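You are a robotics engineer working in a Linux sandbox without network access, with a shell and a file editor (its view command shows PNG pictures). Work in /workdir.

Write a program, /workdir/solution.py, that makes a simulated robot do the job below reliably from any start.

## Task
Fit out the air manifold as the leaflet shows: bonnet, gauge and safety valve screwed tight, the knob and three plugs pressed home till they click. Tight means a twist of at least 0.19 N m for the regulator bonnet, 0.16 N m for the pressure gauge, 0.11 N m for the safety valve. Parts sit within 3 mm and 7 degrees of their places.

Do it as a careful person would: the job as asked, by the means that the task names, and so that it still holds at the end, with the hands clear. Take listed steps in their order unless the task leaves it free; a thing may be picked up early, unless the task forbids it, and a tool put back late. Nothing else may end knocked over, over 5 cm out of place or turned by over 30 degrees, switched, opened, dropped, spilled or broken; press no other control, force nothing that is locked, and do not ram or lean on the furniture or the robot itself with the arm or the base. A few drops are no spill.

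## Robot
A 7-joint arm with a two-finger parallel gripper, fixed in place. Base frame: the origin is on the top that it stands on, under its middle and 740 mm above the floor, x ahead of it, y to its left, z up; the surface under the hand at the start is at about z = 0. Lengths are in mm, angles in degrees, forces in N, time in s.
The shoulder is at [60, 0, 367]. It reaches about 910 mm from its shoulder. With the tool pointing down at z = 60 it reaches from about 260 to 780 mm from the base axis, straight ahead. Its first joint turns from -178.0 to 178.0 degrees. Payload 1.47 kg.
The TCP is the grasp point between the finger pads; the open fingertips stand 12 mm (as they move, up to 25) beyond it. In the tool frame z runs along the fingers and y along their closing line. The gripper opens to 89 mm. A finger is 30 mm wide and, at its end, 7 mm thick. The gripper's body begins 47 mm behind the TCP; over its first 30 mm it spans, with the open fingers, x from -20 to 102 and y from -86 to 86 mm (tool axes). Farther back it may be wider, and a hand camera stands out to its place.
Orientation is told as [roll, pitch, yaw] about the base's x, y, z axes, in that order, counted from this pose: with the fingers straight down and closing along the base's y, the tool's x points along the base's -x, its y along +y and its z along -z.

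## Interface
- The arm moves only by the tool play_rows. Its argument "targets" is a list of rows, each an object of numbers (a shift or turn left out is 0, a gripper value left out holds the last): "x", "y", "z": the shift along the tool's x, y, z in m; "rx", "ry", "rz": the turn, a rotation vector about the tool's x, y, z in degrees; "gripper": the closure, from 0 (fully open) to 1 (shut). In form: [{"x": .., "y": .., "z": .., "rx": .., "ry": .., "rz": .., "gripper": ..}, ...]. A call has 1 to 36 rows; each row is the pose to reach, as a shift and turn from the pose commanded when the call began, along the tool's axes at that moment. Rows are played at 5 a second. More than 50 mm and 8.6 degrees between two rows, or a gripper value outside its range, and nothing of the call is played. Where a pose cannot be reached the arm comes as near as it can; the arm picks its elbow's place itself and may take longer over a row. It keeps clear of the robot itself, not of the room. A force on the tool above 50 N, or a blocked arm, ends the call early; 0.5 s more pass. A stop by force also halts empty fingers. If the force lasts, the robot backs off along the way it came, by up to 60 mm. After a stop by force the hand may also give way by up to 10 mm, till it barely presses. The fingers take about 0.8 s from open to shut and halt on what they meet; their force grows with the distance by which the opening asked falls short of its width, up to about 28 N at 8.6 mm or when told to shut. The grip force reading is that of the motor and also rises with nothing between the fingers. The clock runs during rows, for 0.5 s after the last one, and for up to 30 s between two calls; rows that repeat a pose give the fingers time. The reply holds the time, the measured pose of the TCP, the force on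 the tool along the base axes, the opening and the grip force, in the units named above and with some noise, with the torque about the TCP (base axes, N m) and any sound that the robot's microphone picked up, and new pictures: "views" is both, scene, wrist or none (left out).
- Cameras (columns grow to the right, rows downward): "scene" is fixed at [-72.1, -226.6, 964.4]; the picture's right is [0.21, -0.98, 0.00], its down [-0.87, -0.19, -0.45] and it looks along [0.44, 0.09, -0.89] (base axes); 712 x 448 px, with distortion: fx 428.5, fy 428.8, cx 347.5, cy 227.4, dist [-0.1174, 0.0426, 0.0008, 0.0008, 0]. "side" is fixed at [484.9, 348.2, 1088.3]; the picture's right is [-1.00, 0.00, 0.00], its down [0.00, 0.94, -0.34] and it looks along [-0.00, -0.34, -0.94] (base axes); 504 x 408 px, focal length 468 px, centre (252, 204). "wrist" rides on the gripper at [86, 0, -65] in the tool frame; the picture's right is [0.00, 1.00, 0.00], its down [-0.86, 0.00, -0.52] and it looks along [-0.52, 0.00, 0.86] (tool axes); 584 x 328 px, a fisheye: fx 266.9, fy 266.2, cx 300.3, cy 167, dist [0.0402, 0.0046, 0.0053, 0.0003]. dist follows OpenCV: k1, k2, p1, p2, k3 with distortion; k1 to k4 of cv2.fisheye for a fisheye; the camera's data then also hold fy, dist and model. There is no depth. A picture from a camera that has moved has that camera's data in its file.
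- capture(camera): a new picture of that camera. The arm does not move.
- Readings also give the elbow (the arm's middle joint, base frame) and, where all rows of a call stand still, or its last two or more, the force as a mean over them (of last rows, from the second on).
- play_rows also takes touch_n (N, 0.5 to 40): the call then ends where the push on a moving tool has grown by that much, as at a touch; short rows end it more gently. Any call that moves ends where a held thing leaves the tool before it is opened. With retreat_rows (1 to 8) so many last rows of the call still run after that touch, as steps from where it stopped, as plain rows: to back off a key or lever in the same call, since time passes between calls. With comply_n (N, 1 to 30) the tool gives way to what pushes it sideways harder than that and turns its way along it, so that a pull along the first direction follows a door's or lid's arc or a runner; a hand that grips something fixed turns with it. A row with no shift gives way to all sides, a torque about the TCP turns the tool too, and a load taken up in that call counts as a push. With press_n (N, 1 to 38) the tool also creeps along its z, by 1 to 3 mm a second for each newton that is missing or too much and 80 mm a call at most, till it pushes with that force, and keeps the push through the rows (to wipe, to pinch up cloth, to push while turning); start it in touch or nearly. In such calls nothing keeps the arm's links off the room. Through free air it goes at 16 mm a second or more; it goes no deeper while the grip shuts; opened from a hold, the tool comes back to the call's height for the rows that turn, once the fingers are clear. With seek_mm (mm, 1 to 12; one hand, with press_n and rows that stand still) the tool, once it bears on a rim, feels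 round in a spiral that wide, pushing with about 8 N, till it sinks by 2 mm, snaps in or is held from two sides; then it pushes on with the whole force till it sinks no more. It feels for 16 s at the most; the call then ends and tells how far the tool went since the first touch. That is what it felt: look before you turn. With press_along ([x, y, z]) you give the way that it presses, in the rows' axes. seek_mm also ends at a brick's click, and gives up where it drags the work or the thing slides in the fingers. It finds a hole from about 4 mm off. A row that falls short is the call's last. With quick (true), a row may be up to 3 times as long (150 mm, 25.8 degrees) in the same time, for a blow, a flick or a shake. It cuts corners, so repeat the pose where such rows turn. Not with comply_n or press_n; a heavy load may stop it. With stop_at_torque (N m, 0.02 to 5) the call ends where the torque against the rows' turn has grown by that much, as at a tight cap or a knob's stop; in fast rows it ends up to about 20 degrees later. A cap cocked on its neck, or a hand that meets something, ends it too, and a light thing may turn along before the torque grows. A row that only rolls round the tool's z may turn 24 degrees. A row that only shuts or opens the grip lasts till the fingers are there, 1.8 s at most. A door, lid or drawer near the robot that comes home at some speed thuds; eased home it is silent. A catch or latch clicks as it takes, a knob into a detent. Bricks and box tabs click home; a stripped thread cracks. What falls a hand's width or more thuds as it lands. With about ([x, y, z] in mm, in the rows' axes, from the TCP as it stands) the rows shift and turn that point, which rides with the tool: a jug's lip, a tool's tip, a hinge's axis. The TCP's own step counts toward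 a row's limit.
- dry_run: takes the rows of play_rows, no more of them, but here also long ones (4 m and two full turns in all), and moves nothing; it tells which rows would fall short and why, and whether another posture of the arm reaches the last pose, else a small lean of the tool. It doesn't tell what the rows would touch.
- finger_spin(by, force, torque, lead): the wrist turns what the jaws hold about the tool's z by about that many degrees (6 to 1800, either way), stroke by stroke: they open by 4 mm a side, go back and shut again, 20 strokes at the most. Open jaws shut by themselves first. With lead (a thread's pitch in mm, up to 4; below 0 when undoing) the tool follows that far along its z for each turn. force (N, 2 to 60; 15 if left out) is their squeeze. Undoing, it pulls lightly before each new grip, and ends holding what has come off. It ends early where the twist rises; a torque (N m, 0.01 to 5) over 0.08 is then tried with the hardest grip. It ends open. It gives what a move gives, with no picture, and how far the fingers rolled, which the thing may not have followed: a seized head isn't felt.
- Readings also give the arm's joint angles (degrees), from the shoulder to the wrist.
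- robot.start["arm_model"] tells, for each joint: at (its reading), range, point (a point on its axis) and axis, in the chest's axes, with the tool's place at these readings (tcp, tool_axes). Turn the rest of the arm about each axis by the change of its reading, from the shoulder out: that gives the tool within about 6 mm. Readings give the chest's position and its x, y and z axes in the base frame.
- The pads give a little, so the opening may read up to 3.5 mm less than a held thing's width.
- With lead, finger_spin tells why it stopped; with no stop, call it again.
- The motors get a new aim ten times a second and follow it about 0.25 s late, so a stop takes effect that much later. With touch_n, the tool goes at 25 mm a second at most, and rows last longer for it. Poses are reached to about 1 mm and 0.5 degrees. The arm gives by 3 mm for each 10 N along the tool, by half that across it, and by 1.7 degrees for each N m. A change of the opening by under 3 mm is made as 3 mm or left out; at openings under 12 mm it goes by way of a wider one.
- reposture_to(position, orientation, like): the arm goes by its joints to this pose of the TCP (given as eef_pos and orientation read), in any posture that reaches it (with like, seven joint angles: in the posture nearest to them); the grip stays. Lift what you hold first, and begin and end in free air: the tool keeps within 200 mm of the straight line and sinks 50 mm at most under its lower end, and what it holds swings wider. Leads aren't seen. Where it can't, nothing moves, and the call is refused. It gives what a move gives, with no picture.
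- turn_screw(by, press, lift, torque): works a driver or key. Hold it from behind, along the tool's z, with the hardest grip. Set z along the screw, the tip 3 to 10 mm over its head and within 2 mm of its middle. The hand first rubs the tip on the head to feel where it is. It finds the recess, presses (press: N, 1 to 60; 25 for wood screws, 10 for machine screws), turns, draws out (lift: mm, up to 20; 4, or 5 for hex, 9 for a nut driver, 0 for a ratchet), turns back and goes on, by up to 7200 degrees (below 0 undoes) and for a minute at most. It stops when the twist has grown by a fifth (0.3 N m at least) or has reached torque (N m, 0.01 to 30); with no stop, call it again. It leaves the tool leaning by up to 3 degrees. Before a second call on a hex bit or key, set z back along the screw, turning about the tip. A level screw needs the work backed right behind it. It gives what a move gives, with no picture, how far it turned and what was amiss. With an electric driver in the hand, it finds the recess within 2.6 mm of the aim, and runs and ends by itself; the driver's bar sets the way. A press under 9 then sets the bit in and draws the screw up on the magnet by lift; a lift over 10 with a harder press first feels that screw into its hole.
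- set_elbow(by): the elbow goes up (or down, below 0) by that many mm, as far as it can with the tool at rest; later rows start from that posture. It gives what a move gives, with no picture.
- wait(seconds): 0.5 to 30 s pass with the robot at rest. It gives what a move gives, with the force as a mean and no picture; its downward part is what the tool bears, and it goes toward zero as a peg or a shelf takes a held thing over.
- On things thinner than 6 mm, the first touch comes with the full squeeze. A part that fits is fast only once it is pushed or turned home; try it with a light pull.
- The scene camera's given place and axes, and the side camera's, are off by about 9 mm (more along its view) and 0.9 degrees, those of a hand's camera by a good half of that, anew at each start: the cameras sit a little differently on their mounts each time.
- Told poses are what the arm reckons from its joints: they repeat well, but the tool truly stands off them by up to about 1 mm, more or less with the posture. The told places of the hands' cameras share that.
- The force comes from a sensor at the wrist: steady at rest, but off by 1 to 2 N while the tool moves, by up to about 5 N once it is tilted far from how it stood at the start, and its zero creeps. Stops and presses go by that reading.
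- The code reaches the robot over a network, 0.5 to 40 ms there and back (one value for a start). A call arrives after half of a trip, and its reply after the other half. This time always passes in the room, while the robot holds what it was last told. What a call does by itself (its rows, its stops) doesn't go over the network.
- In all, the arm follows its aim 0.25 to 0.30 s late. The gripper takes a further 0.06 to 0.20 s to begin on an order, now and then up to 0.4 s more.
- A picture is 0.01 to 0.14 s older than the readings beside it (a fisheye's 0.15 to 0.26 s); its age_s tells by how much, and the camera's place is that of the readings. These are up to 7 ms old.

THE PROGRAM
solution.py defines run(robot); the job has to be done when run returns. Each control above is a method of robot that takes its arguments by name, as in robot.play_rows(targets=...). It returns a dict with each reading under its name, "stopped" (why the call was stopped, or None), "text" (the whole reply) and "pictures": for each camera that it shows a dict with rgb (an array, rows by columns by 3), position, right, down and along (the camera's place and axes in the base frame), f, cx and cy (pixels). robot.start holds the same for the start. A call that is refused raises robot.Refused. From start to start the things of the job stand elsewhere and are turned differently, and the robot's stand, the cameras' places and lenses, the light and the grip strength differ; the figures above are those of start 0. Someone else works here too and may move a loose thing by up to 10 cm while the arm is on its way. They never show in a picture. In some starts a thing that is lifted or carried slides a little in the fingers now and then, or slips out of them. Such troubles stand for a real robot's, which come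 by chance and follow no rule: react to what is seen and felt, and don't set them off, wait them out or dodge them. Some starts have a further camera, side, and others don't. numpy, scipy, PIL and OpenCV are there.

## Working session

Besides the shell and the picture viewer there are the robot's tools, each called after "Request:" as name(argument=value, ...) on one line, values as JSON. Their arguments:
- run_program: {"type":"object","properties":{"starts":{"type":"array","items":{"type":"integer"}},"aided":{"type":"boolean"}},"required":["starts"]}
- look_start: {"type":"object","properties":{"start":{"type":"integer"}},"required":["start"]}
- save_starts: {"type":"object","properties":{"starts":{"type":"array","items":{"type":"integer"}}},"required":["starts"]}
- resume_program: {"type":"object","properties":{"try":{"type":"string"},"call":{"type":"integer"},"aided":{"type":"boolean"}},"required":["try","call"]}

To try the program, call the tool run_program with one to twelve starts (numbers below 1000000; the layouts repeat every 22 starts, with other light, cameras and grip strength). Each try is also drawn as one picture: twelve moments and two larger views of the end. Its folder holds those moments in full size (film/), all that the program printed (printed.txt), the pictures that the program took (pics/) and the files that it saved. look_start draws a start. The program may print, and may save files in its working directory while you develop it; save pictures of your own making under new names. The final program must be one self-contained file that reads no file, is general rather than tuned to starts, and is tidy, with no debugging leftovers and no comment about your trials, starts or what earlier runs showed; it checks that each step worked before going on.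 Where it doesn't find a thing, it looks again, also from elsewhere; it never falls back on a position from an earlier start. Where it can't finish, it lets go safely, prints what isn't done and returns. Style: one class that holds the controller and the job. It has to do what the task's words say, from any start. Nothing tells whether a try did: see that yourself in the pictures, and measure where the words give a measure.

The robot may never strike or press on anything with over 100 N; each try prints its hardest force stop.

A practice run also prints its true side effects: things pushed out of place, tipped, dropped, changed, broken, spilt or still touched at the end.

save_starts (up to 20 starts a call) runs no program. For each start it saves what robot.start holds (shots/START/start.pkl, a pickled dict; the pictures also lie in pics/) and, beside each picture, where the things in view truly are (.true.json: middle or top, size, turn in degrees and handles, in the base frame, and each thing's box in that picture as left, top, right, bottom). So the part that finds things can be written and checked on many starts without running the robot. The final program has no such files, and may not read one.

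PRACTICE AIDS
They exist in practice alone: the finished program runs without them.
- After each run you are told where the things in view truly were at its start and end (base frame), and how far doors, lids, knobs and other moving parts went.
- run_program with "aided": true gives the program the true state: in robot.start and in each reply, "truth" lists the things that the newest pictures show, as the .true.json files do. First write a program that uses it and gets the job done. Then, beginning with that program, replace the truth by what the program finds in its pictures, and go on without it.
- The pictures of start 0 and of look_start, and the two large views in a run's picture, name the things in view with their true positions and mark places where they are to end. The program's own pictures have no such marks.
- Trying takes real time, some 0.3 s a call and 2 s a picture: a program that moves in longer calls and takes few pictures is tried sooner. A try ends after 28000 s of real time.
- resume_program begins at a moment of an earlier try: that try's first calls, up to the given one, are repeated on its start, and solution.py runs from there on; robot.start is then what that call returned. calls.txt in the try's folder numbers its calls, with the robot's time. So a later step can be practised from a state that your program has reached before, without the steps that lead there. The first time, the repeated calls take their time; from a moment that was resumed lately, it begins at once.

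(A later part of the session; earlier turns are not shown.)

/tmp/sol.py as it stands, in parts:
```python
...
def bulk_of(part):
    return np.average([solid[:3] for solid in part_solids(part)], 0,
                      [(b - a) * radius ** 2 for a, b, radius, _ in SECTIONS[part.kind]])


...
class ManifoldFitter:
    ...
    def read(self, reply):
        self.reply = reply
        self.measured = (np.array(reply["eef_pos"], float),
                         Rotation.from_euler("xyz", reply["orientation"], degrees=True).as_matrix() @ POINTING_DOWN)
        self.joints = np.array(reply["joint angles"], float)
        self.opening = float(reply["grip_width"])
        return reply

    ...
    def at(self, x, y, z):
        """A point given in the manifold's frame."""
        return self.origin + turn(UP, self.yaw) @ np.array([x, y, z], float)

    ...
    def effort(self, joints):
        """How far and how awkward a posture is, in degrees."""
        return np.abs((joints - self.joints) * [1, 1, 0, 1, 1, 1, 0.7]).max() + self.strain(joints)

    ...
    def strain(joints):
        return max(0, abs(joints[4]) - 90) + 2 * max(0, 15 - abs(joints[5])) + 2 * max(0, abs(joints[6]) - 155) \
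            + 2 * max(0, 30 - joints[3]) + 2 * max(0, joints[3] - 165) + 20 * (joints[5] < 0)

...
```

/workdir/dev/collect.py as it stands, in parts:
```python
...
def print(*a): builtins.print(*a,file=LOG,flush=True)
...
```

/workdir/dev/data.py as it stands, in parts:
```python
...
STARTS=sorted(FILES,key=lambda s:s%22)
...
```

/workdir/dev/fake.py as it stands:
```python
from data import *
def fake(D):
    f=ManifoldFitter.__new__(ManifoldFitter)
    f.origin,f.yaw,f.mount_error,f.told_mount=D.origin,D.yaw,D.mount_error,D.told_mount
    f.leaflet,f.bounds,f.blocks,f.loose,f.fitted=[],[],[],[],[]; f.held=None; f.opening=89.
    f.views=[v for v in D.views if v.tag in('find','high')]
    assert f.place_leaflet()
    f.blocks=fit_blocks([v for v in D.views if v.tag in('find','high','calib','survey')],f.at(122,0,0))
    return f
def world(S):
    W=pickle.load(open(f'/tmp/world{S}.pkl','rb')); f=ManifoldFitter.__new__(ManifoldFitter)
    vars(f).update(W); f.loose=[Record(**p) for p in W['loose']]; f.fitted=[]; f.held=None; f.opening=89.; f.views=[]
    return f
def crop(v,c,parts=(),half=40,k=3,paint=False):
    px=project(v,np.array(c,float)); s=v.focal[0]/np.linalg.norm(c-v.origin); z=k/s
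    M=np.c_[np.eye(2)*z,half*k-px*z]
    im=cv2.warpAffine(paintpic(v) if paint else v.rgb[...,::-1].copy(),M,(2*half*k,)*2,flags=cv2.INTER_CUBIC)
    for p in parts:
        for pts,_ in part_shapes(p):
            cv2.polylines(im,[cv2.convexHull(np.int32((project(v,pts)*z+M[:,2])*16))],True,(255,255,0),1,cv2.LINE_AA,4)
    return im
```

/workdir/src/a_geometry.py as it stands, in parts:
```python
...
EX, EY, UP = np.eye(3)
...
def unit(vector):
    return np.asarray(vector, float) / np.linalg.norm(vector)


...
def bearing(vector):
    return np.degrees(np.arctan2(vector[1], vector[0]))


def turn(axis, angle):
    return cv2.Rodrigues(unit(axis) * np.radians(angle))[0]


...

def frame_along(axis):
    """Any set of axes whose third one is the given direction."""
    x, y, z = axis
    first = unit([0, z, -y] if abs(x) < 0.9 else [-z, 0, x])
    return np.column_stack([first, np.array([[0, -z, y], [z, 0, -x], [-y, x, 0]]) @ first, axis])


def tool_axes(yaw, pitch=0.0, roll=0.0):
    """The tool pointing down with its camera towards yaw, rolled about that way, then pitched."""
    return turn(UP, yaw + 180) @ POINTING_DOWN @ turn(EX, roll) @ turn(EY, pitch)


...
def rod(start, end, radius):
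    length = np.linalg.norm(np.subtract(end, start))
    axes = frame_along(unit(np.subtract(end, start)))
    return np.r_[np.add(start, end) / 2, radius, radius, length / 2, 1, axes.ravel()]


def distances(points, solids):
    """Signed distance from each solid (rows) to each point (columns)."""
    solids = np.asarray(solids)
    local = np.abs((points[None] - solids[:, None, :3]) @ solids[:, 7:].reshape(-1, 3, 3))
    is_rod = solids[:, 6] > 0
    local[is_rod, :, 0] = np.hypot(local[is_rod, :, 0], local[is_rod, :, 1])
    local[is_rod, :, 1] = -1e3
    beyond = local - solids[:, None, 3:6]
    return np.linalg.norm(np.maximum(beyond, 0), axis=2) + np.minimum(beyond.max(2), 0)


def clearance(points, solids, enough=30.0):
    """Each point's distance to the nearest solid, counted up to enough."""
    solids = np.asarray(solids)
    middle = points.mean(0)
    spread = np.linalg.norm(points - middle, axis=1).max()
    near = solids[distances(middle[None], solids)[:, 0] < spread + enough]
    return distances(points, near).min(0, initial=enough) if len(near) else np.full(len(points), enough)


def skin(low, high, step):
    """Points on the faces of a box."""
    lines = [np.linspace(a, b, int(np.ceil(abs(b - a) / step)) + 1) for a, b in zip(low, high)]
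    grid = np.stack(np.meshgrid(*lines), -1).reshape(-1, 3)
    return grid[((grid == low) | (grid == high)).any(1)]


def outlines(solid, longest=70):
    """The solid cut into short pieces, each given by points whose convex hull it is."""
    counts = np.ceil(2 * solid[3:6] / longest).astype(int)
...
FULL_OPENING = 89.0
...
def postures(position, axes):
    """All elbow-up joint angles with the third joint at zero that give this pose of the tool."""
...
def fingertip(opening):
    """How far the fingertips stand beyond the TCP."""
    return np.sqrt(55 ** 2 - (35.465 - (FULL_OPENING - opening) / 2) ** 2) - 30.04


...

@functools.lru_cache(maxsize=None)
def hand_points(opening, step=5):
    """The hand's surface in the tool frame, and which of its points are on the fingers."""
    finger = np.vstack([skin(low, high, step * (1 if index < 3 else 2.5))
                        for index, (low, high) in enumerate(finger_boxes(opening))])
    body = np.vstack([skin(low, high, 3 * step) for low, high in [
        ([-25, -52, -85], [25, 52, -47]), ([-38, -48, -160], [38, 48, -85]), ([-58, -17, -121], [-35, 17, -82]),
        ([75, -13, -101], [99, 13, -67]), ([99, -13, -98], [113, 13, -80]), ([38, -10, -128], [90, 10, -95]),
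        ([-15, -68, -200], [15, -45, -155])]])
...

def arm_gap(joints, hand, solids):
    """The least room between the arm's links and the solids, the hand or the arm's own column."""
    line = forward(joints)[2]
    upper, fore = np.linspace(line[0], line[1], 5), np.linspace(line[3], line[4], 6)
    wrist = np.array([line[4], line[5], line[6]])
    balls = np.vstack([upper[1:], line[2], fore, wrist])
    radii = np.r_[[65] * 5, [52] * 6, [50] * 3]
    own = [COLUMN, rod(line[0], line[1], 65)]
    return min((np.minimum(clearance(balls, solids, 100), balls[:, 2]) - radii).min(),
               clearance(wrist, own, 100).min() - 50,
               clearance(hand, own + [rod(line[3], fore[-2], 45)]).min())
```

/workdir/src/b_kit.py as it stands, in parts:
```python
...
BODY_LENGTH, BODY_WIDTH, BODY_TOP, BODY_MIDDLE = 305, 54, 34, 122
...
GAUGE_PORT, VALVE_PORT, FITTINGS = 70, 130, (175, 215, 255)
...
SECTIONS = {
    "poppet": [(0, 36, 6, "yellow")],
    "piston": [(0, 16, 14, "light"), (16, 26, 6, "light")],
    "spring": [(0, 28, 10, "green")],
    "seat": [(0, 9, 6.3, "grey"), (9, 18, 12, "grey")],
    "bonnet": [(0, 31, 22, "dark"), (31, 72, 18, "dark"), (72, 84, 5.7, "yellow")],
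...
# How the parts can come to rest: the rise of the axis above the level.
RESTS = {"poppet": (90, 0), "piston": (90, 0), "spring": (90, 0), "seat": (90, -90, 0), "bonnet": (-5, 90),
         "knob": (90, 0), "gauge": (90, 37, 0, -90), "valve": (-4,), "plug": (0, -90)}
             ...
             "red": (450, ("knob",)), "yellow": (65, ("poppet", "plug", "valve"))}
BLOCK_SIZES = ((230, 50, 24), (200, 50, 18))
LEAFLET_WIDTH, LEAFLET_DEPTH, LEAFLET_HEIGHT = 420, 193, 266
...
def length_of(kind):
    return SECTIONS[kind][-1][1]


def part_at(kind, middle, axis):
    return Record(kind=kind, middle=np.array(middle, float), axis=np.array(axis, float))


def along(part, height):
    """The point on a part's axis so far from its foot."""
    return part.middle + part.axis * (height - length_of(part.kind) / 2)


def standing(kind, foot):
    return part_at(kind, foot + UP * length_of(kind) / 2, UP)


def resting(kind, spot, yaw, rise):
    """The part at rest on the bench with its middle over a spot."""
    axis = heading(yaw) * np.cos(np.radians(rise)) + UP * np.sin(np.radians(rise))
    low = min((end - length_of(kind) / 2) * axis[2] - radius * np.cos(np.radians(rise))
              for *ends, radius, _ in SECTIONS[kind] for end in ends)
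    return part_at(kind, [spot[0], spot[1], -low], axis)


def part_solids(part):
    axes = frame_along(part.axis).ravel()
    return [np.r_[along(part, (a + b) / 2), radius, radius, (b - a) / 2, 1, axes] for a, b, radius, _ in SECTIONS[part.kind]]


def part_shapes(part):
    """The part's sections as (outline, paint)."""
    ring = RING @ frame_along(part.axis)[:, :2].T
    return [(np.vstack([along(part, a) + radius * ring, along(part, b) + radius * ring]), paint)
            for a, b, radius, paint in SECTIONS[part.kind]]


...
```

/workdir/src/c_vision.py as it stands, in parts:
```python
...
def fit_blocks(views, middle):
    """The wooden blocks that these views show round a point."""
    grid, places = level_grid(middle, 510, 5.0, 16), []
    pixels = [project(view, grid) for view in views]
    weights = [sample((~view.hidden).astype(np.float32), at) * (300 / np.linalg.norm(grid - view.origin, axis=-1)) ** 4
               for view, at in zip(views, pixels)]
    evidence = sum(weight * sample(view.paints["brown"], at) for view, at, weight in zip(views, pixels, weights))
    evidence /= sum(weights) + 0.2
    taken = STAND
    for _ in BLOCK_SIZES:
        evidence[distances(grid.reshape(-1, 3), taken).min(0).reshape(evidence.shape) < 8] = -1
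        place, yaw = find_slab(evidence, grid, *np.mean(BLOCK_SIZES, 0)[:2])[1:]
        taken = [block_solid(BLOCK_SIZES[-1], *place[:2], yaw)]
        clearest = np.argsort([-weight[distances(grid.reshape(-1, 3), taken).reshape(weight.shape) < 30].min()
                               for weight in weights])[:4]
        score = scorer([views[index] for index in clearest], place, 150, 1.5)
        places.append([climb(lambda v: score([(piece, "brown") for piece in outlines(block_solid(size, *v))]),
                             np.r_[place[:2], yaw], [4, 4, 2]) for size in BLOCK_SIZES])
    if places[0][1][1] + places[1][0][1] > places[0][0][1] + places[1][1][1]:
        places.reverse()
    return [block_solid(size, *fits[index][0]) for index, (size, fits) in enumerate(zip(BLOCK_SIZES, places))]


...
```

```bash
cd /workdir && python3 - <<'E'
s=open('src/b_kit.py').read()
s=s.replace('''BLOCK_SIZES =''','''# The sections by which each part may be held.
HOLDS = {"poppet": (0,), "piston": (0,), "spring": (0,), "seat": (1, 0), "bonnet": (1,), "knob": (0,),
         "gauge": (2,), "valve": (1,), "plug": (1,)}
# The height of each part's foot where it misses its place, where it has gone in, and where it is home.
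FEET = {"poppet": (46, 22, 22), "piston": (58, 46, 46), "spring": (72, 62, 62), "seat": (90, 81, 81),
        "bonnet": (46, 42, 34), "knob": (118, 112, 108), "gauge": (34, 30, 24), "valve": (34, 30, 24),
        "plug": (62, 54, 45.5)}
# The leaflet's steps, each with its place along the manifold.
STEPS = [(kind, 0) for kind in ("poppet", "piston", "spring", "seat", "bonnet", "knob")] \\
    + [("gauge", GAUGE_PORT), ("valve", VALVE_PORT)] + [("plug", x) for x in FITTINGS]
STACKED, PRESSED = ("poppet", "piston", "spring", "seat"), ("knob", "plug")
# The twist in N m at which each screwed part is tight, and the threads' pitch.
TIGHT, PITCH = {"bonnet": 0.19, "gauge": 0.16, "valve": 0.11}, 1.5
# These cannot be stood up for a new grip, so they go in from a slanted one.
SLENDER = ("valve", "plug")
BLOCK_SIZES =''')
open('src/b_kit.py','w').write(s)
s=open('src/a_geometry.py').read()
s=s.replace('''def frame_along(axis):''','''def turn_onto(start, end):
    """The least turn that takes one direction to another."""
    return cv2.Rodrigues(unit(np.cross(start, end) + 1e-12) * np.arccos(np.clip(start @ end, -1, 1)))[0]


def frame_along(axis):''')
s=s.replace('''def arm_gap(''','''@functools.lru_cache(maxsize=None)
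def closing_points(width, slack):
    """Like hand_points, for the hand both open by the slack and shut on the width."""
    (points, on_finger), (shut, on_shut) = hand_points(round(width + slack)), hand_points(round(width + 0.6))
    return np.vstack([points, shut[on_shut]]), np.r_[on_finger, on_shut[on_shut]]


def arm_gap(''')
open('src/a_geometry.py','w').write(s)
E
cat > src/cc_grips.py <<'E'


# ---------------------------------------------------------------------------------- grips

def pad_spot(down, bite, width):
    """The middle of the pad's level section so far above its lowest corner, in the tool frame."""
    across, deep = unit([abs(down[0]) + 1e-9, down[2]])
    reach = min(30, bite / across)
    return np.array([np.sign(down[0]) * (15 - reach / 2), 0, fingertip(width) - (bite - reach * across / 2) / deep])


def contact_length(held, start, end, width):
    """How much of a stretch of a held part's axis lies well between the pads."""
    x, _, z = along(held, np.arange(start + 0.25, end, 0.5)[:, None]).T
    return 0.5 * np.count_nonzero((np.abs(x) < 14) & (z < fingertip(width) - 1) & (z > fingertip(width) - 34))


def grips_across(part):
    """Ways to hold a part by its sides: the tool's axes, the part in the tool frame, and a cost."""
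    side = unit(np.cross(part.axis, UP)) if abs(part.axis[2]) < 0.9999 else EY
    frame = np.column_stack([np.cross(side, -part.axis), side, -part.axis])
    for spin, slant in itertools.product(range(0, 360, 15), range(-150, 151, 10)):
        axes = frame @ turn(UP, spin) @ turn(EY, slant)
        down, axis = -axes[2], axes.T @ part.axis
        if down[2] < 0.45:
            continue
        for start, end, radius, _ in (SECTIONS[part.kind][index] for index in HOLDS[part.kind]):
            for height in np.arange(start + 4, end + 9, 2 if end - start < 30 else 3):
                room = along(part, height)[2] - 1.6 - abs(down[1]) * (radius + 11)
                bite = min(7 + 4 * abs(axis @ turn(EY, 90) @ down), np.floor(2 * room / np.hypot(down[0], down[2])) / 2)
                if bite < 3:
                    continue
                spot = pad_spot(down, bite, 2 * radius)
                held = part_at(part.kind, spot + axis * (length_of(part.kind) / 2 - height), axis)
                contact = contact_length(held, start, end, 2 * radius)
                if contact >= 4.5:
                    cost = 0.3 * np.degrees(np.arccos(min(1, down[2]))) + 40 * abs(down[1]) + 4 * max(0, 12 - contact) \\
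                        + 0.5 * np.linalg.norm(np.cross(bulk_of(held) - spot, down)) + 3 * max(0, 6 - bite) + 0.2 * abs(height - end + 6)
                    yield Record(axes=axes, held=held, width=2 * radius, slant=slant, cost=cost)


def grips_lengthwise(part):
    """Ways to hold a lying part by its ends, for one that lies too close beside something."""
    width = length_of(part.kind)
    if abs(part.axis[2]) < 0.15 and width < FULL_OPENING - 20:
        for side, pitch, shift in itertools.product((90, -90), (0, 20, -20, 40), (0, 6, -6, 10, -10)):
            axes = tool_axes(bearing(part.axis) + side, pitch)
            spot = pad_spot(-axes[2], min(part.middle[2] - 2, 11), width) + shift * EX
            if abs(spot[0]) < 12 and (pitch == 0 or shift == 0):
                yield Record(axes=axes, held=part_at(part.kind, spot, axes.T @ part.axis), width=width, slant=None,
                             cost=40 + 0.3 * abs(pitch) + abs(shift))


def clear_of_hand(grip):
    """Whether a held part touches the hand nowhere but at the pads."""
    points, on_finger = closing_points(grip.width, 10)
    return (clearance(points, part_solids(grip.held)) > np.where(on_finger, -0.05, 4)).all()


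def pitches_for(grip, rise):
    """The tool's axes, short of a turn about the vertical, that give a held part this rise."""
    if grip.slant is None:
        return [grip.axes] if abs(rise) < 45 else []
    pitches = {grip.slant + side * (90 - rise) for side in (1, -1)}
    return [tool_axes(0, pitch) for pitch in pitches if abs(pitch) < 63]
E
sed -i 's/ \\\\$/ \\/' src/cc_grips.py
cat > src/f_plan.py <<'E'

    # ------------------------------------------------------------------------------ planning

    def approach(self, grip, middle, axes, solids, lift=None):
        """How the hand can come to hold a part here and leave again, straight up if lift is given."""
        position = middle - axes @ grip.held.middle
        here = postures(position, axes)
        if not here:
            return None
        rooms = []
        for slack in (14, 9, 5):
            points, on_finger = closing_points(grip.width, slack)
            points = position + points @ axes.T
            margins = np.where(on_finger, 0, 5) + (1.3 if lift else 0)
            if (points[:, 2] - 1.6 * margins).min() < 1:
                return None
            gaps = clearance(points, solids) - margins
            rooms.append((min(gaps.min(), slack / 2, 6), slack, points, margins))
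            if gaps.min() > slack / 2 - 2:
                break
        room, slack, points, margins = max(rooms, key=lambda entry: entry[0])
        if room < 1.2:
            return None
        carried = position + np.vstack([shape for shape, _ in part_shapes(grip.held)]) @ axes.T
        snug = min(clearance(carried, solids).min(), 2) - 0.7
        for way in [UP] if lift else [UP, unit(UP - axes[:, 2]), -axes[:, 2]]:
            length = lift or 60
            if any((clearance(points + way * part * length, solids) - margins).min() < min(room, 3) - 0.3
                   or (not lift and clearance(carried + way * part * length, solids).min() < snug)
                   for part in (0.15, 0.35, 0.65, 1)):
                continue
            options = [(self.strain(joints) + self.strain(low) + 0.1 * self.effort(joints), joints, low)
                       for joints in postures(position + way * length, axes) for low in here
                       if np.abs(joints - low).max() < 35]
            for cost, joints, low in sorted(options, key=lambda option: option[0]):
                if min(arm_gap(low, points[::7], solids), arm_gap(joints, points[::7] + way * length, solids)) > 8:
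                    return Record(position=position, axes=axes, way=way * length, joints=joints,
                                  opening=grip.width + slack, cost=cost + 8 * (6 - room))
        return None

    def free_spots(self, part, solids):
        """A few spots, within easy reach, where there is room to set a part down."""
        spots = np.array([self.at(x, self.side * y, 0) for x in range(-330, 460, 20) for y in range(-230, 200, 20)])
        room = np.minimum(clearance(spots + 15 * UP, solids, 150), clearance(spots + 80 * UP, solids, 150))
        costs = np.abs(np.linalg.norm(spots, axis=1) - 470) / 6 + np.linalg.norm(spots - part.middle, axis=1) / 40 \
            + (150 - room) / 3 + np.where(room < 45, np.inf, 0)
        chosen = []
        while len(chosen) < 4 and np.isfinite(costs.min()):
            chosen.append((spots[costs.argmin()], costs.min()))
            costs[np.linalg.norm(spots - chosen[-1][0], axis=1) < 70] = np.inf
        return chosen

    def fit_for_standing(self, part, solids):
        """Whether a lying part can be taken with a grip that lets it be stood up."""
        axes = tool_axes(bearing(part.axis) + 180, 50)
        start, end, radius, _ = SECTIONS[part.kind][HOLDS[part.kind][0]]
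        grip = Record(held=part_at(part.kind, pad_spot(-axes[2], min(part.middle[2] - 3, 7), 2 * radius), axes.T @ part.axis),
                      width=2 * radius)
        reach = self.approach(grip, along(part, end), axes, solids)
        return reach is not None and reach.cost < 50

    def drop_for(self, grip, goal, solids):
        """The best way to bring a held part to one of a goal's spots."""
        options = []
        for pitched in pitches_for(grip, goal.rise):
            lowest = (closing_points(grip.width, 9)[0] - grip.held.middle) @ pitched[2]
            if lowest.min() + goal.spots[0][0][2] < 1:
                continue
            for (middle, cost), spin in itertools.product(goal.spots, range(0, 360, 15)):
                axes = turn(UP, spin) @ pitched
                options += [(cost + self.strain(joints) + 0.1 * self.effort(joints), middle, axes)
                            for joints in postures(middle - axes @ grip.held.middle, axes)[:1]]
        found = []
        for cost, middle, axes in sorted(options, key=lambda option: option[0])[:40]:
            drop = self.approach(grip, middle, axes, solids, goal.lift)
            placed = part_at(grip.held.kind, middle, axes @ grip.held.axis)
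            if drop and (goal.rise > 45 or self.fit_for_standing(placed, solids)):
                drop.part, drop.final, drop.cost = placed, goal.lift is not None, drop.cost + cost
                found.append(drop)
                if len(found) > 3:
                    break
        return min(found, key=lambda drop: drop.cost, default=None)

    def goals_for(self, part, place, solids):
        """Where a part may go, best first: into its place, upright on the bench, or lying there."""
        missed, entered, _ = FEET[part.kind]
        highest = max([missed] + [along(other, length_of(other.kind))[2] for other in self.fitted
                                  if np.linalg.norm((other.middle - place)[:2]) < 20])
        goals = [Record(rise=90, spots=[(place + UP * (entered + length_of(part.kind) / 2), 0)],
                        lift=max(50, highest - entered + 25), slant=62 if part.kind in SLENDER else 0)]
        spots = self.free_spots(part, solids)
        for rise in [90] * (part.kind not in SLENDER) + [min(RESTS[part.kind], key=abs)]:
            if spots:
                goals.append(Record(rise=rise, lift=None, slant=180,
                                    spots=[(resting(part.kind, spot, 0, rise).middle, cost) for spot, cost in spots]))
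        return goals

    def plan(self, part, place):
        """A grip for a part, the way to take it and the way to put it in its place or down again."""
        solids = self.solids(but=part)
        grips = sorted([*grips_across(part), *grips_lengthwise(part)], key=lambda grip: grip.cost)
        picks = {}
        for goal in self.goals_for(part, place, solids):
            drops, found = {}, []
            for index, grip in enumerate(grips):
                key = (grip.width, *np.round(np.r_[grip.held.middle, 50 * grip.held.axis]))
                if abs(grip.slant or 0) > goal.slant or not pitches_for(grip, goal.rise) or drops.get(key, True) is None:
                    continue
                if index not in picks:
                    picks[index] = self.approach(grip, part.middle, grip.axes, solids)
                if picks[index] and key not in drops:
                    drops[key] = self.drop_for(grip, goal, solids) if clear_of_hand(grip) else None
                if picks[index] and drops[key]:
                    found.append((grip.cost + picks[index].cost + drops[key].cost, index, drops[key]))
                    if len(found) > 60 or sum(drop is not None for drop in drops.values()) > 7:
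                        break
            if found:
                _, index, drop = min(found, key=lambda entry: entry[0])
                return grips[index], picks[index], drop
        raise RuntimeError(f"no grip fits the {part.kind}")
E
cat > /tmp/t7.py <<'E'
import sys; sys.path.insert(0,'/workdir/dev')
from fake import *
from multiprocessing import Pool
def one(S):
    f=world(S); f.joints=np.array([0,0,0,90,0,90,0.]); out=[]
    f.loose=[p for p in f.loose if p.sight>.15]
    for kind,x in STEPS:
        ps=[p for p in f.loose if p.kind==kind]
        if not ps: continue
        p=ps[0]; t0=time.time(); seq=[]; bad=False
        for n in range(4):
            try: g,pk,dr=f.plan(p,f.at(x,0,0))
            except RuntimeError as e: seq.append('FAIL'); bad=True; break
            pit=lambda R:round(np.degrees(np.arcsin(R[2,0])))
            seq.append(f"[sl {g.slant} pitch {pit(pk.axes)}>{pit(dr.axes)} roll {np.degrees(np.arcsin(pk.axes[2,1])):.0f} op {pk.opening-g.width:.0f} c {g.cost:.0f},{pk.cost:.0f},{dr.cost:.0f} tipH {(np.array([0,0,fingertip(g.width)])-along(g.held,0))@g.held.axis:.0f}]")
            f.joints=dr.joints
            f.loose=[q for q in f.loose if q is not p]
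            if dr.final: break
            p=dr.part; f.loose.append(p)
        else: bad=True
        f.fitted.append(standing(kind,f.at(x,0,FEET[kind][2])))
        if bad or len(seq)>(2 if kind=='bonnet' else 1) or time.time()-t0>6 or S==0: out.append(f"  {kind} {ps[0].middle.round()} ax {ps[0].axis.round(1)} {time.time()-t0:.1f}s "+' '.join(seq))
    return '\n'.join([f'S{S} L{S%22}']+out)
with Pool(2) as p:
    for r in p.imap(one,[int(a) for a in sys.argv[1:]] or STARTS): print(r,flush=True)
E
OMP_NUM_THREADS=1 timeout 500 python3 /tmp/t7.py 0 23 27 39
```

```text
S0 L0
  poppet [ 405. -177.   18.] ax [-0. -0.  1.] 4.3s [sl 0 pitch 0>0 roll 0 op 14 c 29,11,23 tipH 30]
  piston [568.   6.  13.] ax [0. 0. 1.] 1.8s [sl 0 pitch 0>0 roll -0 op 14 c 17,1,3 tipH 7]
  spring [567.  91.  14.] ax [-0.  0.  1.] 1.5s [sl 0 pitch 0>0 roll 0 op 14 c 0,2,5 tipH 15]
  seat [ 720. -205.    9.] ax [-0.  0.  1.] 1.8s [sl 0 pitch 0>0 roll 0 op 14 c 12,7,39 tipH 6]
  bonnet [ 843. -138.   21.] ax [-0.5 -0.8 -0.1] 2.5s [sl -50 pitch 43>-50 roll 15 op 14 c 37,8,21 tipH 42] [sl 0 pitch 0>0 roll -0 op 14 c 0,6,15 tipH 58]
  knob [431. -48.  10.] ax [ 0. -0.  1.] 3.5s [sl 0 pitch 0>0 roll -0 op 14 c 0,20,1 tipH 7]
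  gauge [ 644. -153.   20.] ax [-0. -0.  1.] 2.1s [sl 0 pitch 0>0 roll 0 op 14 c 0,3,4 tipH 26]
  valve [306. -55.  12.] ax [-1.   0.3 -0.1] 33.1s [sl -100 pitch -6>-6 roll 15 op 5 c 32,39,12 tipH 30] [sl -50 pitch 44>-50 roll 0 op 14 c 45,20,35 tipH 20]
  plug [194. -32.   9.] ax [0.9 0.5 0. ] 10.1s [sl 50 pitch -40>50 roll 0 op 14 c 18,4,83 tipH 22]
  plug [ 226. -300.    9.] ax [-0.8 -0.6  0. ] 12.2s [sl -90 pitch 0>0 roll 0 op 14 c 2,33,30 tipH 24] [sl -50 pitch 40>-50 roll 0 op 14 c 18,37,37 tipH 22]
  plug [  63. -251.    9.] ax [-0.5 -0.9  0. ] 4.6s [sl 60 pitch -30>60 roll 0 op 14 c 36,11,115 tipH 29]
S23 L1
  poppet [829. 129.  18.] ax [-0.  0.  1.] 6.4s [sl -20 pitch -20>-20 roll 0 op 14 c 7,10,30 tipH 23] [sl 0 pitch 0>0 roll 0 op 14 c 29,3,16 tipH 30]
  valve [543. 296.  12.] ax [-0.9  0.3 -0.1] 25.2s [sl -50 pitch 44>-50 roll 0 op 14 c 45,13,36 tipH 20]
  plug [556.  40.   9.] ax [-0. -1.  0.] 8.9s [sl -60 pitch 30>-60 roll 0 op 9 c 27,23,14 tipH 27]
  plug [287. 195.   9.] ax [1.  0.1 0. ] 12.2s [sl -40 pitch 50>-40 roll 0 op 14 c 21,79,11 tipH 21]
S27 L5
  spring [691. 362.  14.] ax [0. 0. 1.] 3.6s [sl -10 pitch -10>-10 roll 0 op 14 c 4,8,27 tipH 14] [sl 0 pitch 0>0 roll -0 op 14 c 0,3,10 tipH 15]
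  seat [599.  95.   9.] ax [-0.  0. -1.] 1.8s FAIL
  bonnet [519. 263.  21.] ax [-0.5 -0.9 -0.1] 13.7s [sl -110 pitch -15>-15 roll 0 op 14 c 17,12,27 tipH 56] [sl -60 pitch 35>-60 roll 0 op 14 c 27,13,18 tipH 57] [sl 0 pitch 0>0 roll -0 op 14 c 0,5,17 tipH 58]
  valve [433. -29.  12.] ax [-0.7 -0.7 -0.1] 40.0s [sl None pitch 0>0 roll 0 op 9 c 50,34,20 tipH 27] [sl -50 pitch 44>-50 roll 0 op 14 c 45,25,38 tipH 20]
  plug [327. 229.   9.] ax [-1.   0.1  0. ] 11.5s [sl -50 pitch 40>-50 roll 0 op 14 c 18,55,21 tipH 22]
S39 L17
  bonnet [226. 759.  21.] ax [-0.7  0.7 -0.1] 8.4s [sl -140 pitch -45>-45 roll 0 op 14 c 27,9,26 tipH 67] [sl -50 pitch 45>-50 roll 0 op 14 c 26,11,13 tipH 42] [sl 0 pitch 0>0 roll 0 op 14 c 0,6,19 tipH 58]
  knob [153. -73.  10.] ax [ 0. -0.  1.] 5.7s [sl -40 pitch -40>-40 roll -0 op 14 c 12,8,23 tipH 15] [sl 0 pitch 0>0 roll -0 op 14 c 0,4,7 tipH 7]
  valve [268.  53.  12.] ax [-0.1 -1.  -0.1] 30.9s [sl 50 pitch -44>50 roll 0 op 14 c 45,14,118 tipH 20]
  plug [138. 232.   9.] ax [0.6 0.8 0. ] 14.7s [sl 80 pitch -10>-10 roll 0 op 14 c 8,57,26 tipH 33] [sl -50 pitch 40>-50 roll 0 op 14 c 18,32,27 tipH 22]
  plug [391. 161.   9.] ax [-0.3 -0.9  0. ] 9.5s [sl -50 pitch 40>-50 roll 0 op 5 c 17,82,39 tipH 20]
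  plug [322. -44.   9.] ax [0.5 0.9 0. ] 7.8s [sl -60 pitch 30>-60 roll 0 op 14 c 18,50,28 tipH 25]
```

```bash
cd /workdir && python3 - <<'E'
s=open('src/a_geometry.py').read()
old=s[s.index('def distances'):s.index('def skin')]
new='''def clearance(points, solids, enough=30.0):
    """Each point's signed distance to the nearest solid, counted up to enough."""
    solids, gaps = np.asarray(solids), np.full(len(points), float(enough))
    extents = (np.abs(solids[:, 7:].reshape(-1, 3, 3)) * solids[:, None, 3:6]).sum(2) + enough
    columns = np.ascontiguousarray(points.T)
    near = ((solids[:, :3] - extents < columns.max(1)) & (solids[:, :3] + extents > columns.min(1))).all(1)
    for solid, extent in zip(solids[near], extents[near]):
        close = np.flatnonzero((np.abs(columns - solid[:3, None]) < extent[:, None]).all(0))
        if len(close):
            local = np.abs(solid[7:].reshape(3, 3).T @ (columns[:, close] - solid[:3, None]))
            beyond = np.array([np.hypot(local[0], local[1]), local[2]]) - solid[4:6, None] if solid[6] \\
                else local - solid[3:6, None]
            gap = np.sqrt((np.maximum(beyond, 0) ** 2).sum(0)) + np.minimum(beyond.max(0), 0)
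            gaps[close] = np.minimum(gaps[close], gap)
    return gaps


'''
s=s.replace(old,new)
s=s.replace('''    return np.vstack([points, shut[on_shut]]), np.r_[on_finger, on_shut[on_shut]]''','''    pads = shut[on_shut & (np.abs(shut[:, 1]) < width / 2 + 1)]
    return np.vstack([points, pads]), np.r_[on_finger, np.ones(len(pads), bool)]''')
open('src/a_geometry.py','w').write(s)
s=open('src/c_vision.py').read()
s=s.replace("distances(grid.reshape(-1, 3), taken).min(0).reshape","clearance(grid.reshape(-1, 3), taken).reshape").replace("distances(grid.reshape(-1, 3), taken).reshape(weight.shape) < 30","clearance(grid.reshape(-1, 3), taken).reshape(weight.shape) < 25")
open('src/c_vision.py','w').write(s)
s=open('src/b_kit.py').read()
s=s.replace('"seat": (90, -90, 0)','"seat": (90, -90, 32, 0)')
open('src/b_kit.py','w').write(s)
s=open('src/cc_grips.py').read()
old=s[s.index("            for height in np.arange"):s.index("def grips_lengthwise")]
new='''            for height in np.arange(start + 2, end + 9, 2 if end - start < 30 else 3):
                room = along(part, height)[2] - 1.6 - abs(down[1]) * (radius + 11)
                bite = min(7 + 4 * np.hypot(*part.axis[:2]), np.floor(2 * room / np.hypot(down[0], down[2])) / 2)
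                if bite < 3:
                    continue
                spot = pad_spot(down, bite, 2 * radius)
                held = part_at(part.kind, spot + axis * (length_of(part.kind) / 2 - height), axis)
                contact = contact_length(held, start, end, 2 * radius)
                if contact >= 4:
                    cost = 0.3 * np.degrees(np.arccos(min(1, down[2]))) + 40 * abs(down[1]) + 3 * max(0, 6 - bite) \\
                        + 5 * max(0, min(10, 0.75 * (end - start)) - contact) + 0.5 * max(0, 24 - contact) \\
                        + 0.5 * np.linalg.norm(np.cross(part.axis, UP)) * abs(height - balance)
                    yield Record(axes=axes, held=held, width=2 * radius, slant=slant, cost=cost)


'''
s=s.replace(old,new)
s=s.replace("    for spin, slant in itertools.product(range(0, 360, 15)","    balance = (bulk_of(part) - along(part, 0)) @ part.axis\n    for spin, slant in itertools.product(range(0, 360, 15)")
s=s.replace("(np.abs(x) < 14) & (z < fingertip(width) - 1)","(np.abs(x) < 14.3) & (z < fingertip(width) - 0.7)")
open('src/cc_grips.py','w').write(s)
s=open('src/f_plan.py').read()
old=s[s.index("        rooms = []"):s.index("        carried =")]
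new='''        rooms, ample = [], 2.5 if lift else 6
        for slack in (14, 9, 5):
            points, on_finger = closing_points(grip.width, slack)
            points, margins = position + points @ axes.T, np.where(on_finger, 0, 5) + bool(lift)
            if (points[:, 2] - 1.6 * margins).min() < 1:
                return None
            gap = (clearance(points, solids, 12) - margins).min()
            rooms.append((min(gap, slack / 2, ample), slack, points, margins))
            if gap > min(slack / 2 - 2, ample) or gap < -slack / 2:
                break
        room, slack, points, margins = max(rooms, key=lambda entry: entry[0])
        if room < 1.2:
            return None
'''
s=s.replace(old,new)
s=s.replace("cost + 8 * (6 - room)","cost + 8 * (ample - room)")
s=s.replace("clearance(carried, solids).min(), 2)","clearance(carried, solids, 2).min(), 2)").replace("snug = min(clearance(carried, solids, 2).min(), 2) - 0.7","snug = clearance(carried, solids, 2).min() - 0.7")
s=s.replace("length, solids) - margins).min() < min(room, 3) - 0.3","length, solids, 9) - margins).min() < min(room, 3) - 0.3").replace("clearance(carried + way * part * length, solids).min() < snug","clearance(carried + way * part * length, solids, 2).min() < snug")
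old=s[s.index("            lowest = (closing_points"):s.index("                axes = turn(UP, spin) @ pitched")]
new='''            points = goal.spots[0][0] + (closing_points(grip.width, 9)[0] - grip.held.middle) @ pitched.T
            fall = max(0, 1.3 - points[:, 2].min())
            if fall > (4 if goal.rise < 45 else 0) or (goal.core and clearance(points, goal.core, 3).min() < 2.2):
                continue
            for (middle, cost), spin in itertools.product(goal.spots, range(0, 360, 15 if goal.lift else 30)):
                middle, cost = middle + fall * UP, cost + 8 * fall
'''
s=s.replace(old,new)
old=s[s.index("        missed, entered, _ = FEET"):s.index("        spots = self.free_spots")]
new='''        entered = FEET[part.kind][1]
        core = [rod(place, place + BODY_TOP * UP, BODY_WIDTH / 2)] + \\
            [solid for solid in solids if solid[6] and np.linalg.norm((solid[:3] - place)[:2]) < 3]
        goals = [Record(rise=90, spots=[(place + UP * (entered + length_of(part.kind) / 2), 0)], core=core,
                        lift=max(50, max(solid[2] + solid[5] for solid in core) - entered + 25),
                        slant=62 if part.kind in SLENDER else 0)]
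'''
s=s.replace(old,new).replace("Record(rise=rise, lift=None, slant=180,","Record(rise=rise, lift=None, slant=180, core=None,")
s=s.replace('''                if index not in picks:
''','''                if found and grip.cost > min(found)[0] - 15:
                    break
                if index not in picks:
''').replace("found.append((grip.cost + picks[index].cost + drops[key].cost, index, drops[key]))","found.append((grip.cost + picks[index].cost + drops[key].cost, index, key))")
s=s.replace('''                _, index, drop = min(found, key=lambda entry: entry[0])
                return grips[index], picks[index], drop''','''                _, index, key = min(found)
                return grips[index], picks[index], drops[key]''')
open('src/f_plan.py','w').write(s)
E
OMP_NUM_THREADS=1 timeout 560 python3 /tmp/t7.py 0 23 27 39
```

```text
S0 L0
  poppet [ 405. -177.   18.] ax [-0. -0.  1.] 0.5s [sl 0 pitch 0>0 roll 0 op 14 c 21,11,12 tipH 28]
  piston [568.   6.  13.] ax [0. 0. 1.] 0.2s [sl 0 pitch 0>0 roll -0 op 14 c 6,1,4 tipH 3]
  spring [567.  91.  14.] ax [-0.  0.  1.] 0.4s [sl 0 pitch 0>0 roll 0 op 14 c 0,2,5 tipH 3]
  seat [ 720. -205.    9.] ax [-0.  0.  1.] 0.5s [sl 0 pitch 0>0 roll 0 op 14 c 8,7,9 tipH 8]
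  bonnet [ 843. -138.   21.] ax [-0.5 -0.8 -0.1] 1.4s [sl -50 pitch 43>-50 roll 15 op 14 c 37,8,21 tipH 43] [sl 0 pitch 0>0 roll -0 op 14 c 0,6,10 tipH 47]
  knob [431. -48.  10.] ax [ 0. -0.  1.] 0.6s [sl 0 pitch 0>0 roll -0 op 14 c 3,21,1 tipH 2]
  gauge [ 644. -153.   20.] ax [-0. -0.  1.] 0.3s [sl 0 pitch 0>0 roll 0 op 14 c 2,3,4 tipH 16]
  valve [306. -55.  12.] ax [-1.   0.3 -0.1] 1.5s [sl -100 pitch -6>-6 roll 15 op 5 c 31,38,13 tipH 30] [sl -50 pitch 44>-50 roll 0 op 14 c 47,49,9 tipH 20]
  plug [194. -32.   9.] ax [0.9 0.5 0. ] 0.3s [sl 50 pitch -40>50 roll 0 op 14 c 20,4,65 tipH 20]
  plug [ 226. -300.    9.] ax [-0.8 -0.6  0. ] 0.8s [sl -90 pitch 0>0 roll 0 op 14 c 1,33,30 tipH 24] [sl -60 pitch 30>-60 roll 0 op 14 c 20,31,18 tipH 25]
  plug [  63. -251.    9.] ax [-0.5 -0.9  0. ] 0.5s [sl 60 pitch -30>60 roll 0 op 14 c 20,12,118 tipH 25]
S23 L1
  poppet [829. 129.  18.] ax [-0.  0.  1.] 1.6s [sl -20 pitch -20>-20 roll 0 op 14 c 6,10,30 tipH 9] [sl 0 pitch 0>0 roll 0 op 14 c 21,10,5 tipH 28]
S27 L5
  spring [691. 362.  14.] ax [0. 0. 1.] 1.3s [sl -10 pitch -10>-10 roll 0 op 14 c 4,8,27 tipH 5] [sl 0 pitch 0>0 roll 0 op 14 c 1,8,6 tipH 5]
  seat [599.  95.   9.] ax [-0.  0. -1.] 0.7s FAIL
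  bonnet [519. 263.  21.] ax [-0.5 -0.9 -0.1] 3.2s [sl -110 pitch -15>-15 roll 0 op 14 c 13,4,27 tipH 54] [sl -60 pitch 35>-60 roll 0 op 14 c 27,13,18 tipH 55] [sl 0 pitch 0>0 roll -0 op 14 c 0,5,12 tipH 47]
  valve [433. -29.  12.] ax [-0.7 -0.7 -0.1] 1.6s [sl None pitch 0>0 roll 0 op 9 c 50,37,21 tipH 27] [sl -50 pitch 44>-50 roll 0 op 14 c 47,11,12 tipH 20]
S39 L17
  bonnet [226. 759.  21.] ax [-0.7  0.7 -0.1] 3.0s [sl -140 pitch -45>-45 roll 0 op 14 c 27,9,26 tipH 68] [sl -50 pitch 45>-50 roll 0 op 14 c 26,11,16 tipH 43] [sl 0 pitch 0>0 roll 0 op 14 c 0,7,15 tipH 47]
  knob [153. -73.  10.] ax [ 0. -0.  1.] 1.2s [sl -30 pitch -30>-30 roll -0 op 14 c 13,32,22 tipH 10] [sl 0 pitch 0>0 roll 0 op 14 c 3,4,7 tipH 2]
  plug [138. 232.   9.] ax [0.6 0.8 0. ] 0.8s [sl 80 pitch -10>-10 roll 0 op 14 c 10,57,33 tipH 33] [sl -60 pitch 30>-60 roll 0 op 14 c 20,15,12 tipH 25]
```

```bash
cd /workdir && python3 - <<'E'
s=open('src/cc_grips.py').read()
s=s.replace("+ 0.5 * max(0, 24 - contact) \\","+ 0.5 * max(0, 20 - contact) \\\n                        + 2 * max(0, 3 - room + bite) * abs(part.axis[2]) + 0.1 * (end - height) \\")
open('src/cc_grips.py','w').write(s)
E
cat > /tmp/t8.py <<'E'
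import sys; sys.path.insert(0,'/workdir/dev')
from fake import *
f=world(0); f.joints=np.array([0,0,0,90,0,90,0.])
for kind,rise,x in(('valve',-4,130),('seat',-90,0),('plug',0,255)):
    p=resting(kind,[480,80],90,rise); sol=f.solids(); f.fitted=[]
    goals=f.goals_for(p,f.at(x,0,0),sol); goal=goals[0 if kind!='seat' else -1]; seen=set()
    for g in sorted(grips_across(p),key=lambda g:g.cost):
        key=(g.width, *np.round(np.r_[g.held.middle, 50 * g.held.axis]))
        if key in seen or not pitches_for(g,goal.rise) or abs(g.slant)>goal.slant or (kind=='seat' and abs(g.slant)>140): continue
        pk=f.approach(g,p.middle,g.axes,sol)
        if not pk: continue
        seen.add(key); d=f.drop_for(g,goal,sol); sec=[q for q in SECTIONS[kind] if q[2]*2==g.width][0]
        if d or kind=='seat': print(kind,g.slant,g.width,round(g.cost),'contact',contact_length(g.held,*sec[:2],g.width),'pick',round(pk.cost),clear_of_hand(g),d and (round(d.cost),d.joints.round(),round(bearing(d.axes[:,0]))))
        if len(seen)>(12 if kind=='seat' else 50): break
E
python3 /tmp/t8.py
```

```text
valve 60 23.0 25 contact 8.5 pick 4 True (84, array([ -45.,   37.,   -0.,  117.,   39.,   80., -161.]), 90)
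valve -40 23.0 33 contact 8.0 pick 19 True (16, array([ -4.,  28.,  -0., 121., -23.,  68., -18.]), 30)
valve 60 23.0 36 contact 6.5 pick 4 True (76, array([ -45.,   36.,   -0.,  117.,   39.,   80., -161.]), 90)
valve 50 23.0 45 contact 5.5 pick 4 True (62, array([ -44.,   24.,   -0.,  133.,   48.,   64., -158.]), 75)
valve -50 23.0 45 contact 5.5 pick 13 True (7, array([  3.,  31.,   0., 119., -32.,  74., -20.]), 45)
seat 140 12.6 18 contact 9.0 pick 165 False None
seat -140 12.6 18 contact 9.0 pick 79 False None
seat 140 12.6 18 contact 9.0 pick 165 False None
seat -140 12.6 18 contact 9.0 pick 79 False None
seat 140 12.6 19 contact 7.0 pick 165 True None
seat -140 12.6 19 contact 7.0 pick 79 True None
seat -130 12.6 21 contact 9.0 pick 79 False None
seat 140 12.6 21 contact 9.0 pick 166 False None
seat -140 12.6 21 contact 9.0 pick 79 False None
seat -130 12.6 21 contact 9.0 pick 79 False None
seat -130 12.6 22 contact 7.0 pick 79 True None
seat 140 12.6 23 contact 9.0 pick 166 False None
seat -140 12.6 23 contact 9.0 pick 80 False None
plug 60 18 16 contact 13.5 pick 4 True (130, array([ -58.,   23.,   -0.,  135.,   28.,   79., -168.]), 90)
plug -60 18 16 contact 13.5 pick 10 True (16, array([-36.,  31.,  -0., 120.,   8.,  89.,   4.]), -45)
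plug 60 18 18 contact 11.5 pick 4 True (120, array([ -64.,   19.,   -0.,  142.,   36.,   75., -167.]), 75)
plug -60 18 18 contact 11.5 pick 10 True (7, array([-36.,  31.,  -0., 120.,   8.,  89.,   4.]), -45)
plug 50 18 19 contact 12.0 pick 4 True (110, array([ -61.,   11.,   -0.,  148.,   36.,   66., -164.]), 75)
plug -50 18 19 contact 12.0 pick 11 True (13, array([-29.,  23.,  -0., 127.,   1.,  79.,   1.]), -30)
plug 50 18 19 contact 12.0 pick 4 True (103, array([ -61.,   10.,   -0.,  148.,   36.,   66., -164.]), 75)
plug -50 18 19 contact 12.0 pick 11 True (7, array([-29.,  23.,  -0., 128.,   1.,  80.,   1.]), -30)
plug 50 18 20 contact 12.0 pick 4 True (102, array([ -61.,   10.,   -0.,  148.,   36.,   67., -164.]), 75)
plug -50 18 20 contact 12.0 pick 11 True (7, array([-29.,  23.,  -0., 128.,   1.,  80.,   1.]), -30)
plug -40 18 21 contact 12.0 pick 17 True (9, array([-29.,  14.,  -0., 137.,   1.,  69.,   1.]), -30)
plug -40 18 21 contact 12.0 pick 17 True (18, array([-29.,  15.,  -0., 137.,   1.,  69.,   1.]), -30)
plug 50 18 21 contact 11.0 pick 4 True (101, array([ -61.,   10.,   -0.,  148.,   35.,   67., -164.]), 75)
plug -50 18 21 contact 11.0 pick 11 True (7, array([-29.,  22.,  -0., 128.,   1.,  80.,   1.]), -30)
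plug -40 18 22 contact 12.0 pick 17 True (9, array([-29.,  14.,  -0., 137.,   1.,  69.,   1.]), -30)
plug -40 18 22 contact 12.0 pick 17 True (9, array([-29.,  14.,  -0., 136.,   1.,  70.,   1.]), -30)
plug 60 18 22 contact 9.5 pick 4 True (119, array([ -64.,   18.,   -0.,  142.,   36.,   75., -167.]), 75)
plug -60 18 22 contact 9.5 pick 10 True (7, array([-36.,  30.,  -0., 120.,   8.,  89.,   4.]), -45)
plug -30 18 23 contact 14.0 pick 24 True (11, array([-28.,   5.,  -0., 146.,   1.,  59.,   1.]), -30)
plug -30 18 23 contact 14.0 pick 24 True (12, array([-23.,   5.,  -0., 146.,  -5.,  58.,  -5.]), -15)
plug -40 18 23 contact 12.0 pick 16 True (9, array([-29.,  13.,  -0., 136.,   1.,  70.,   1.]), -30)
plug -30 18 24 contact 14.0 pick 24 True (11, array([-28.,   5.,  -0., 146.,   1.,  59.,   1.]), -30)
plug -30 18 24 contact 14.0 pick 23 True (11, array([-28.,   5.,  -0., 146.,   1.,  60.,   1.]), -30)
plug -40 18 24 contact 11.0 pick 16 True (9, array([-29.,  13.,  -0., 136.,   1.,  70.,   1.]), -30)
plug -30 18 25 contact 12.5 pick 24 True (20, array([-23.,   6.,  -0., 146.,  -5.,  58.,  -5.]), -15)
plug -30 18 25 contact 14.0 pick 23 True (11, array([-28.,   4.,  -0., 146.,   1.,  60.,   1.]), -30)
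plug -30 18 27 contact 12.5 pick 23 True (11, array([-28.,   4.,  -0., 146.,   1.,  60.,   1.]), -30)
```

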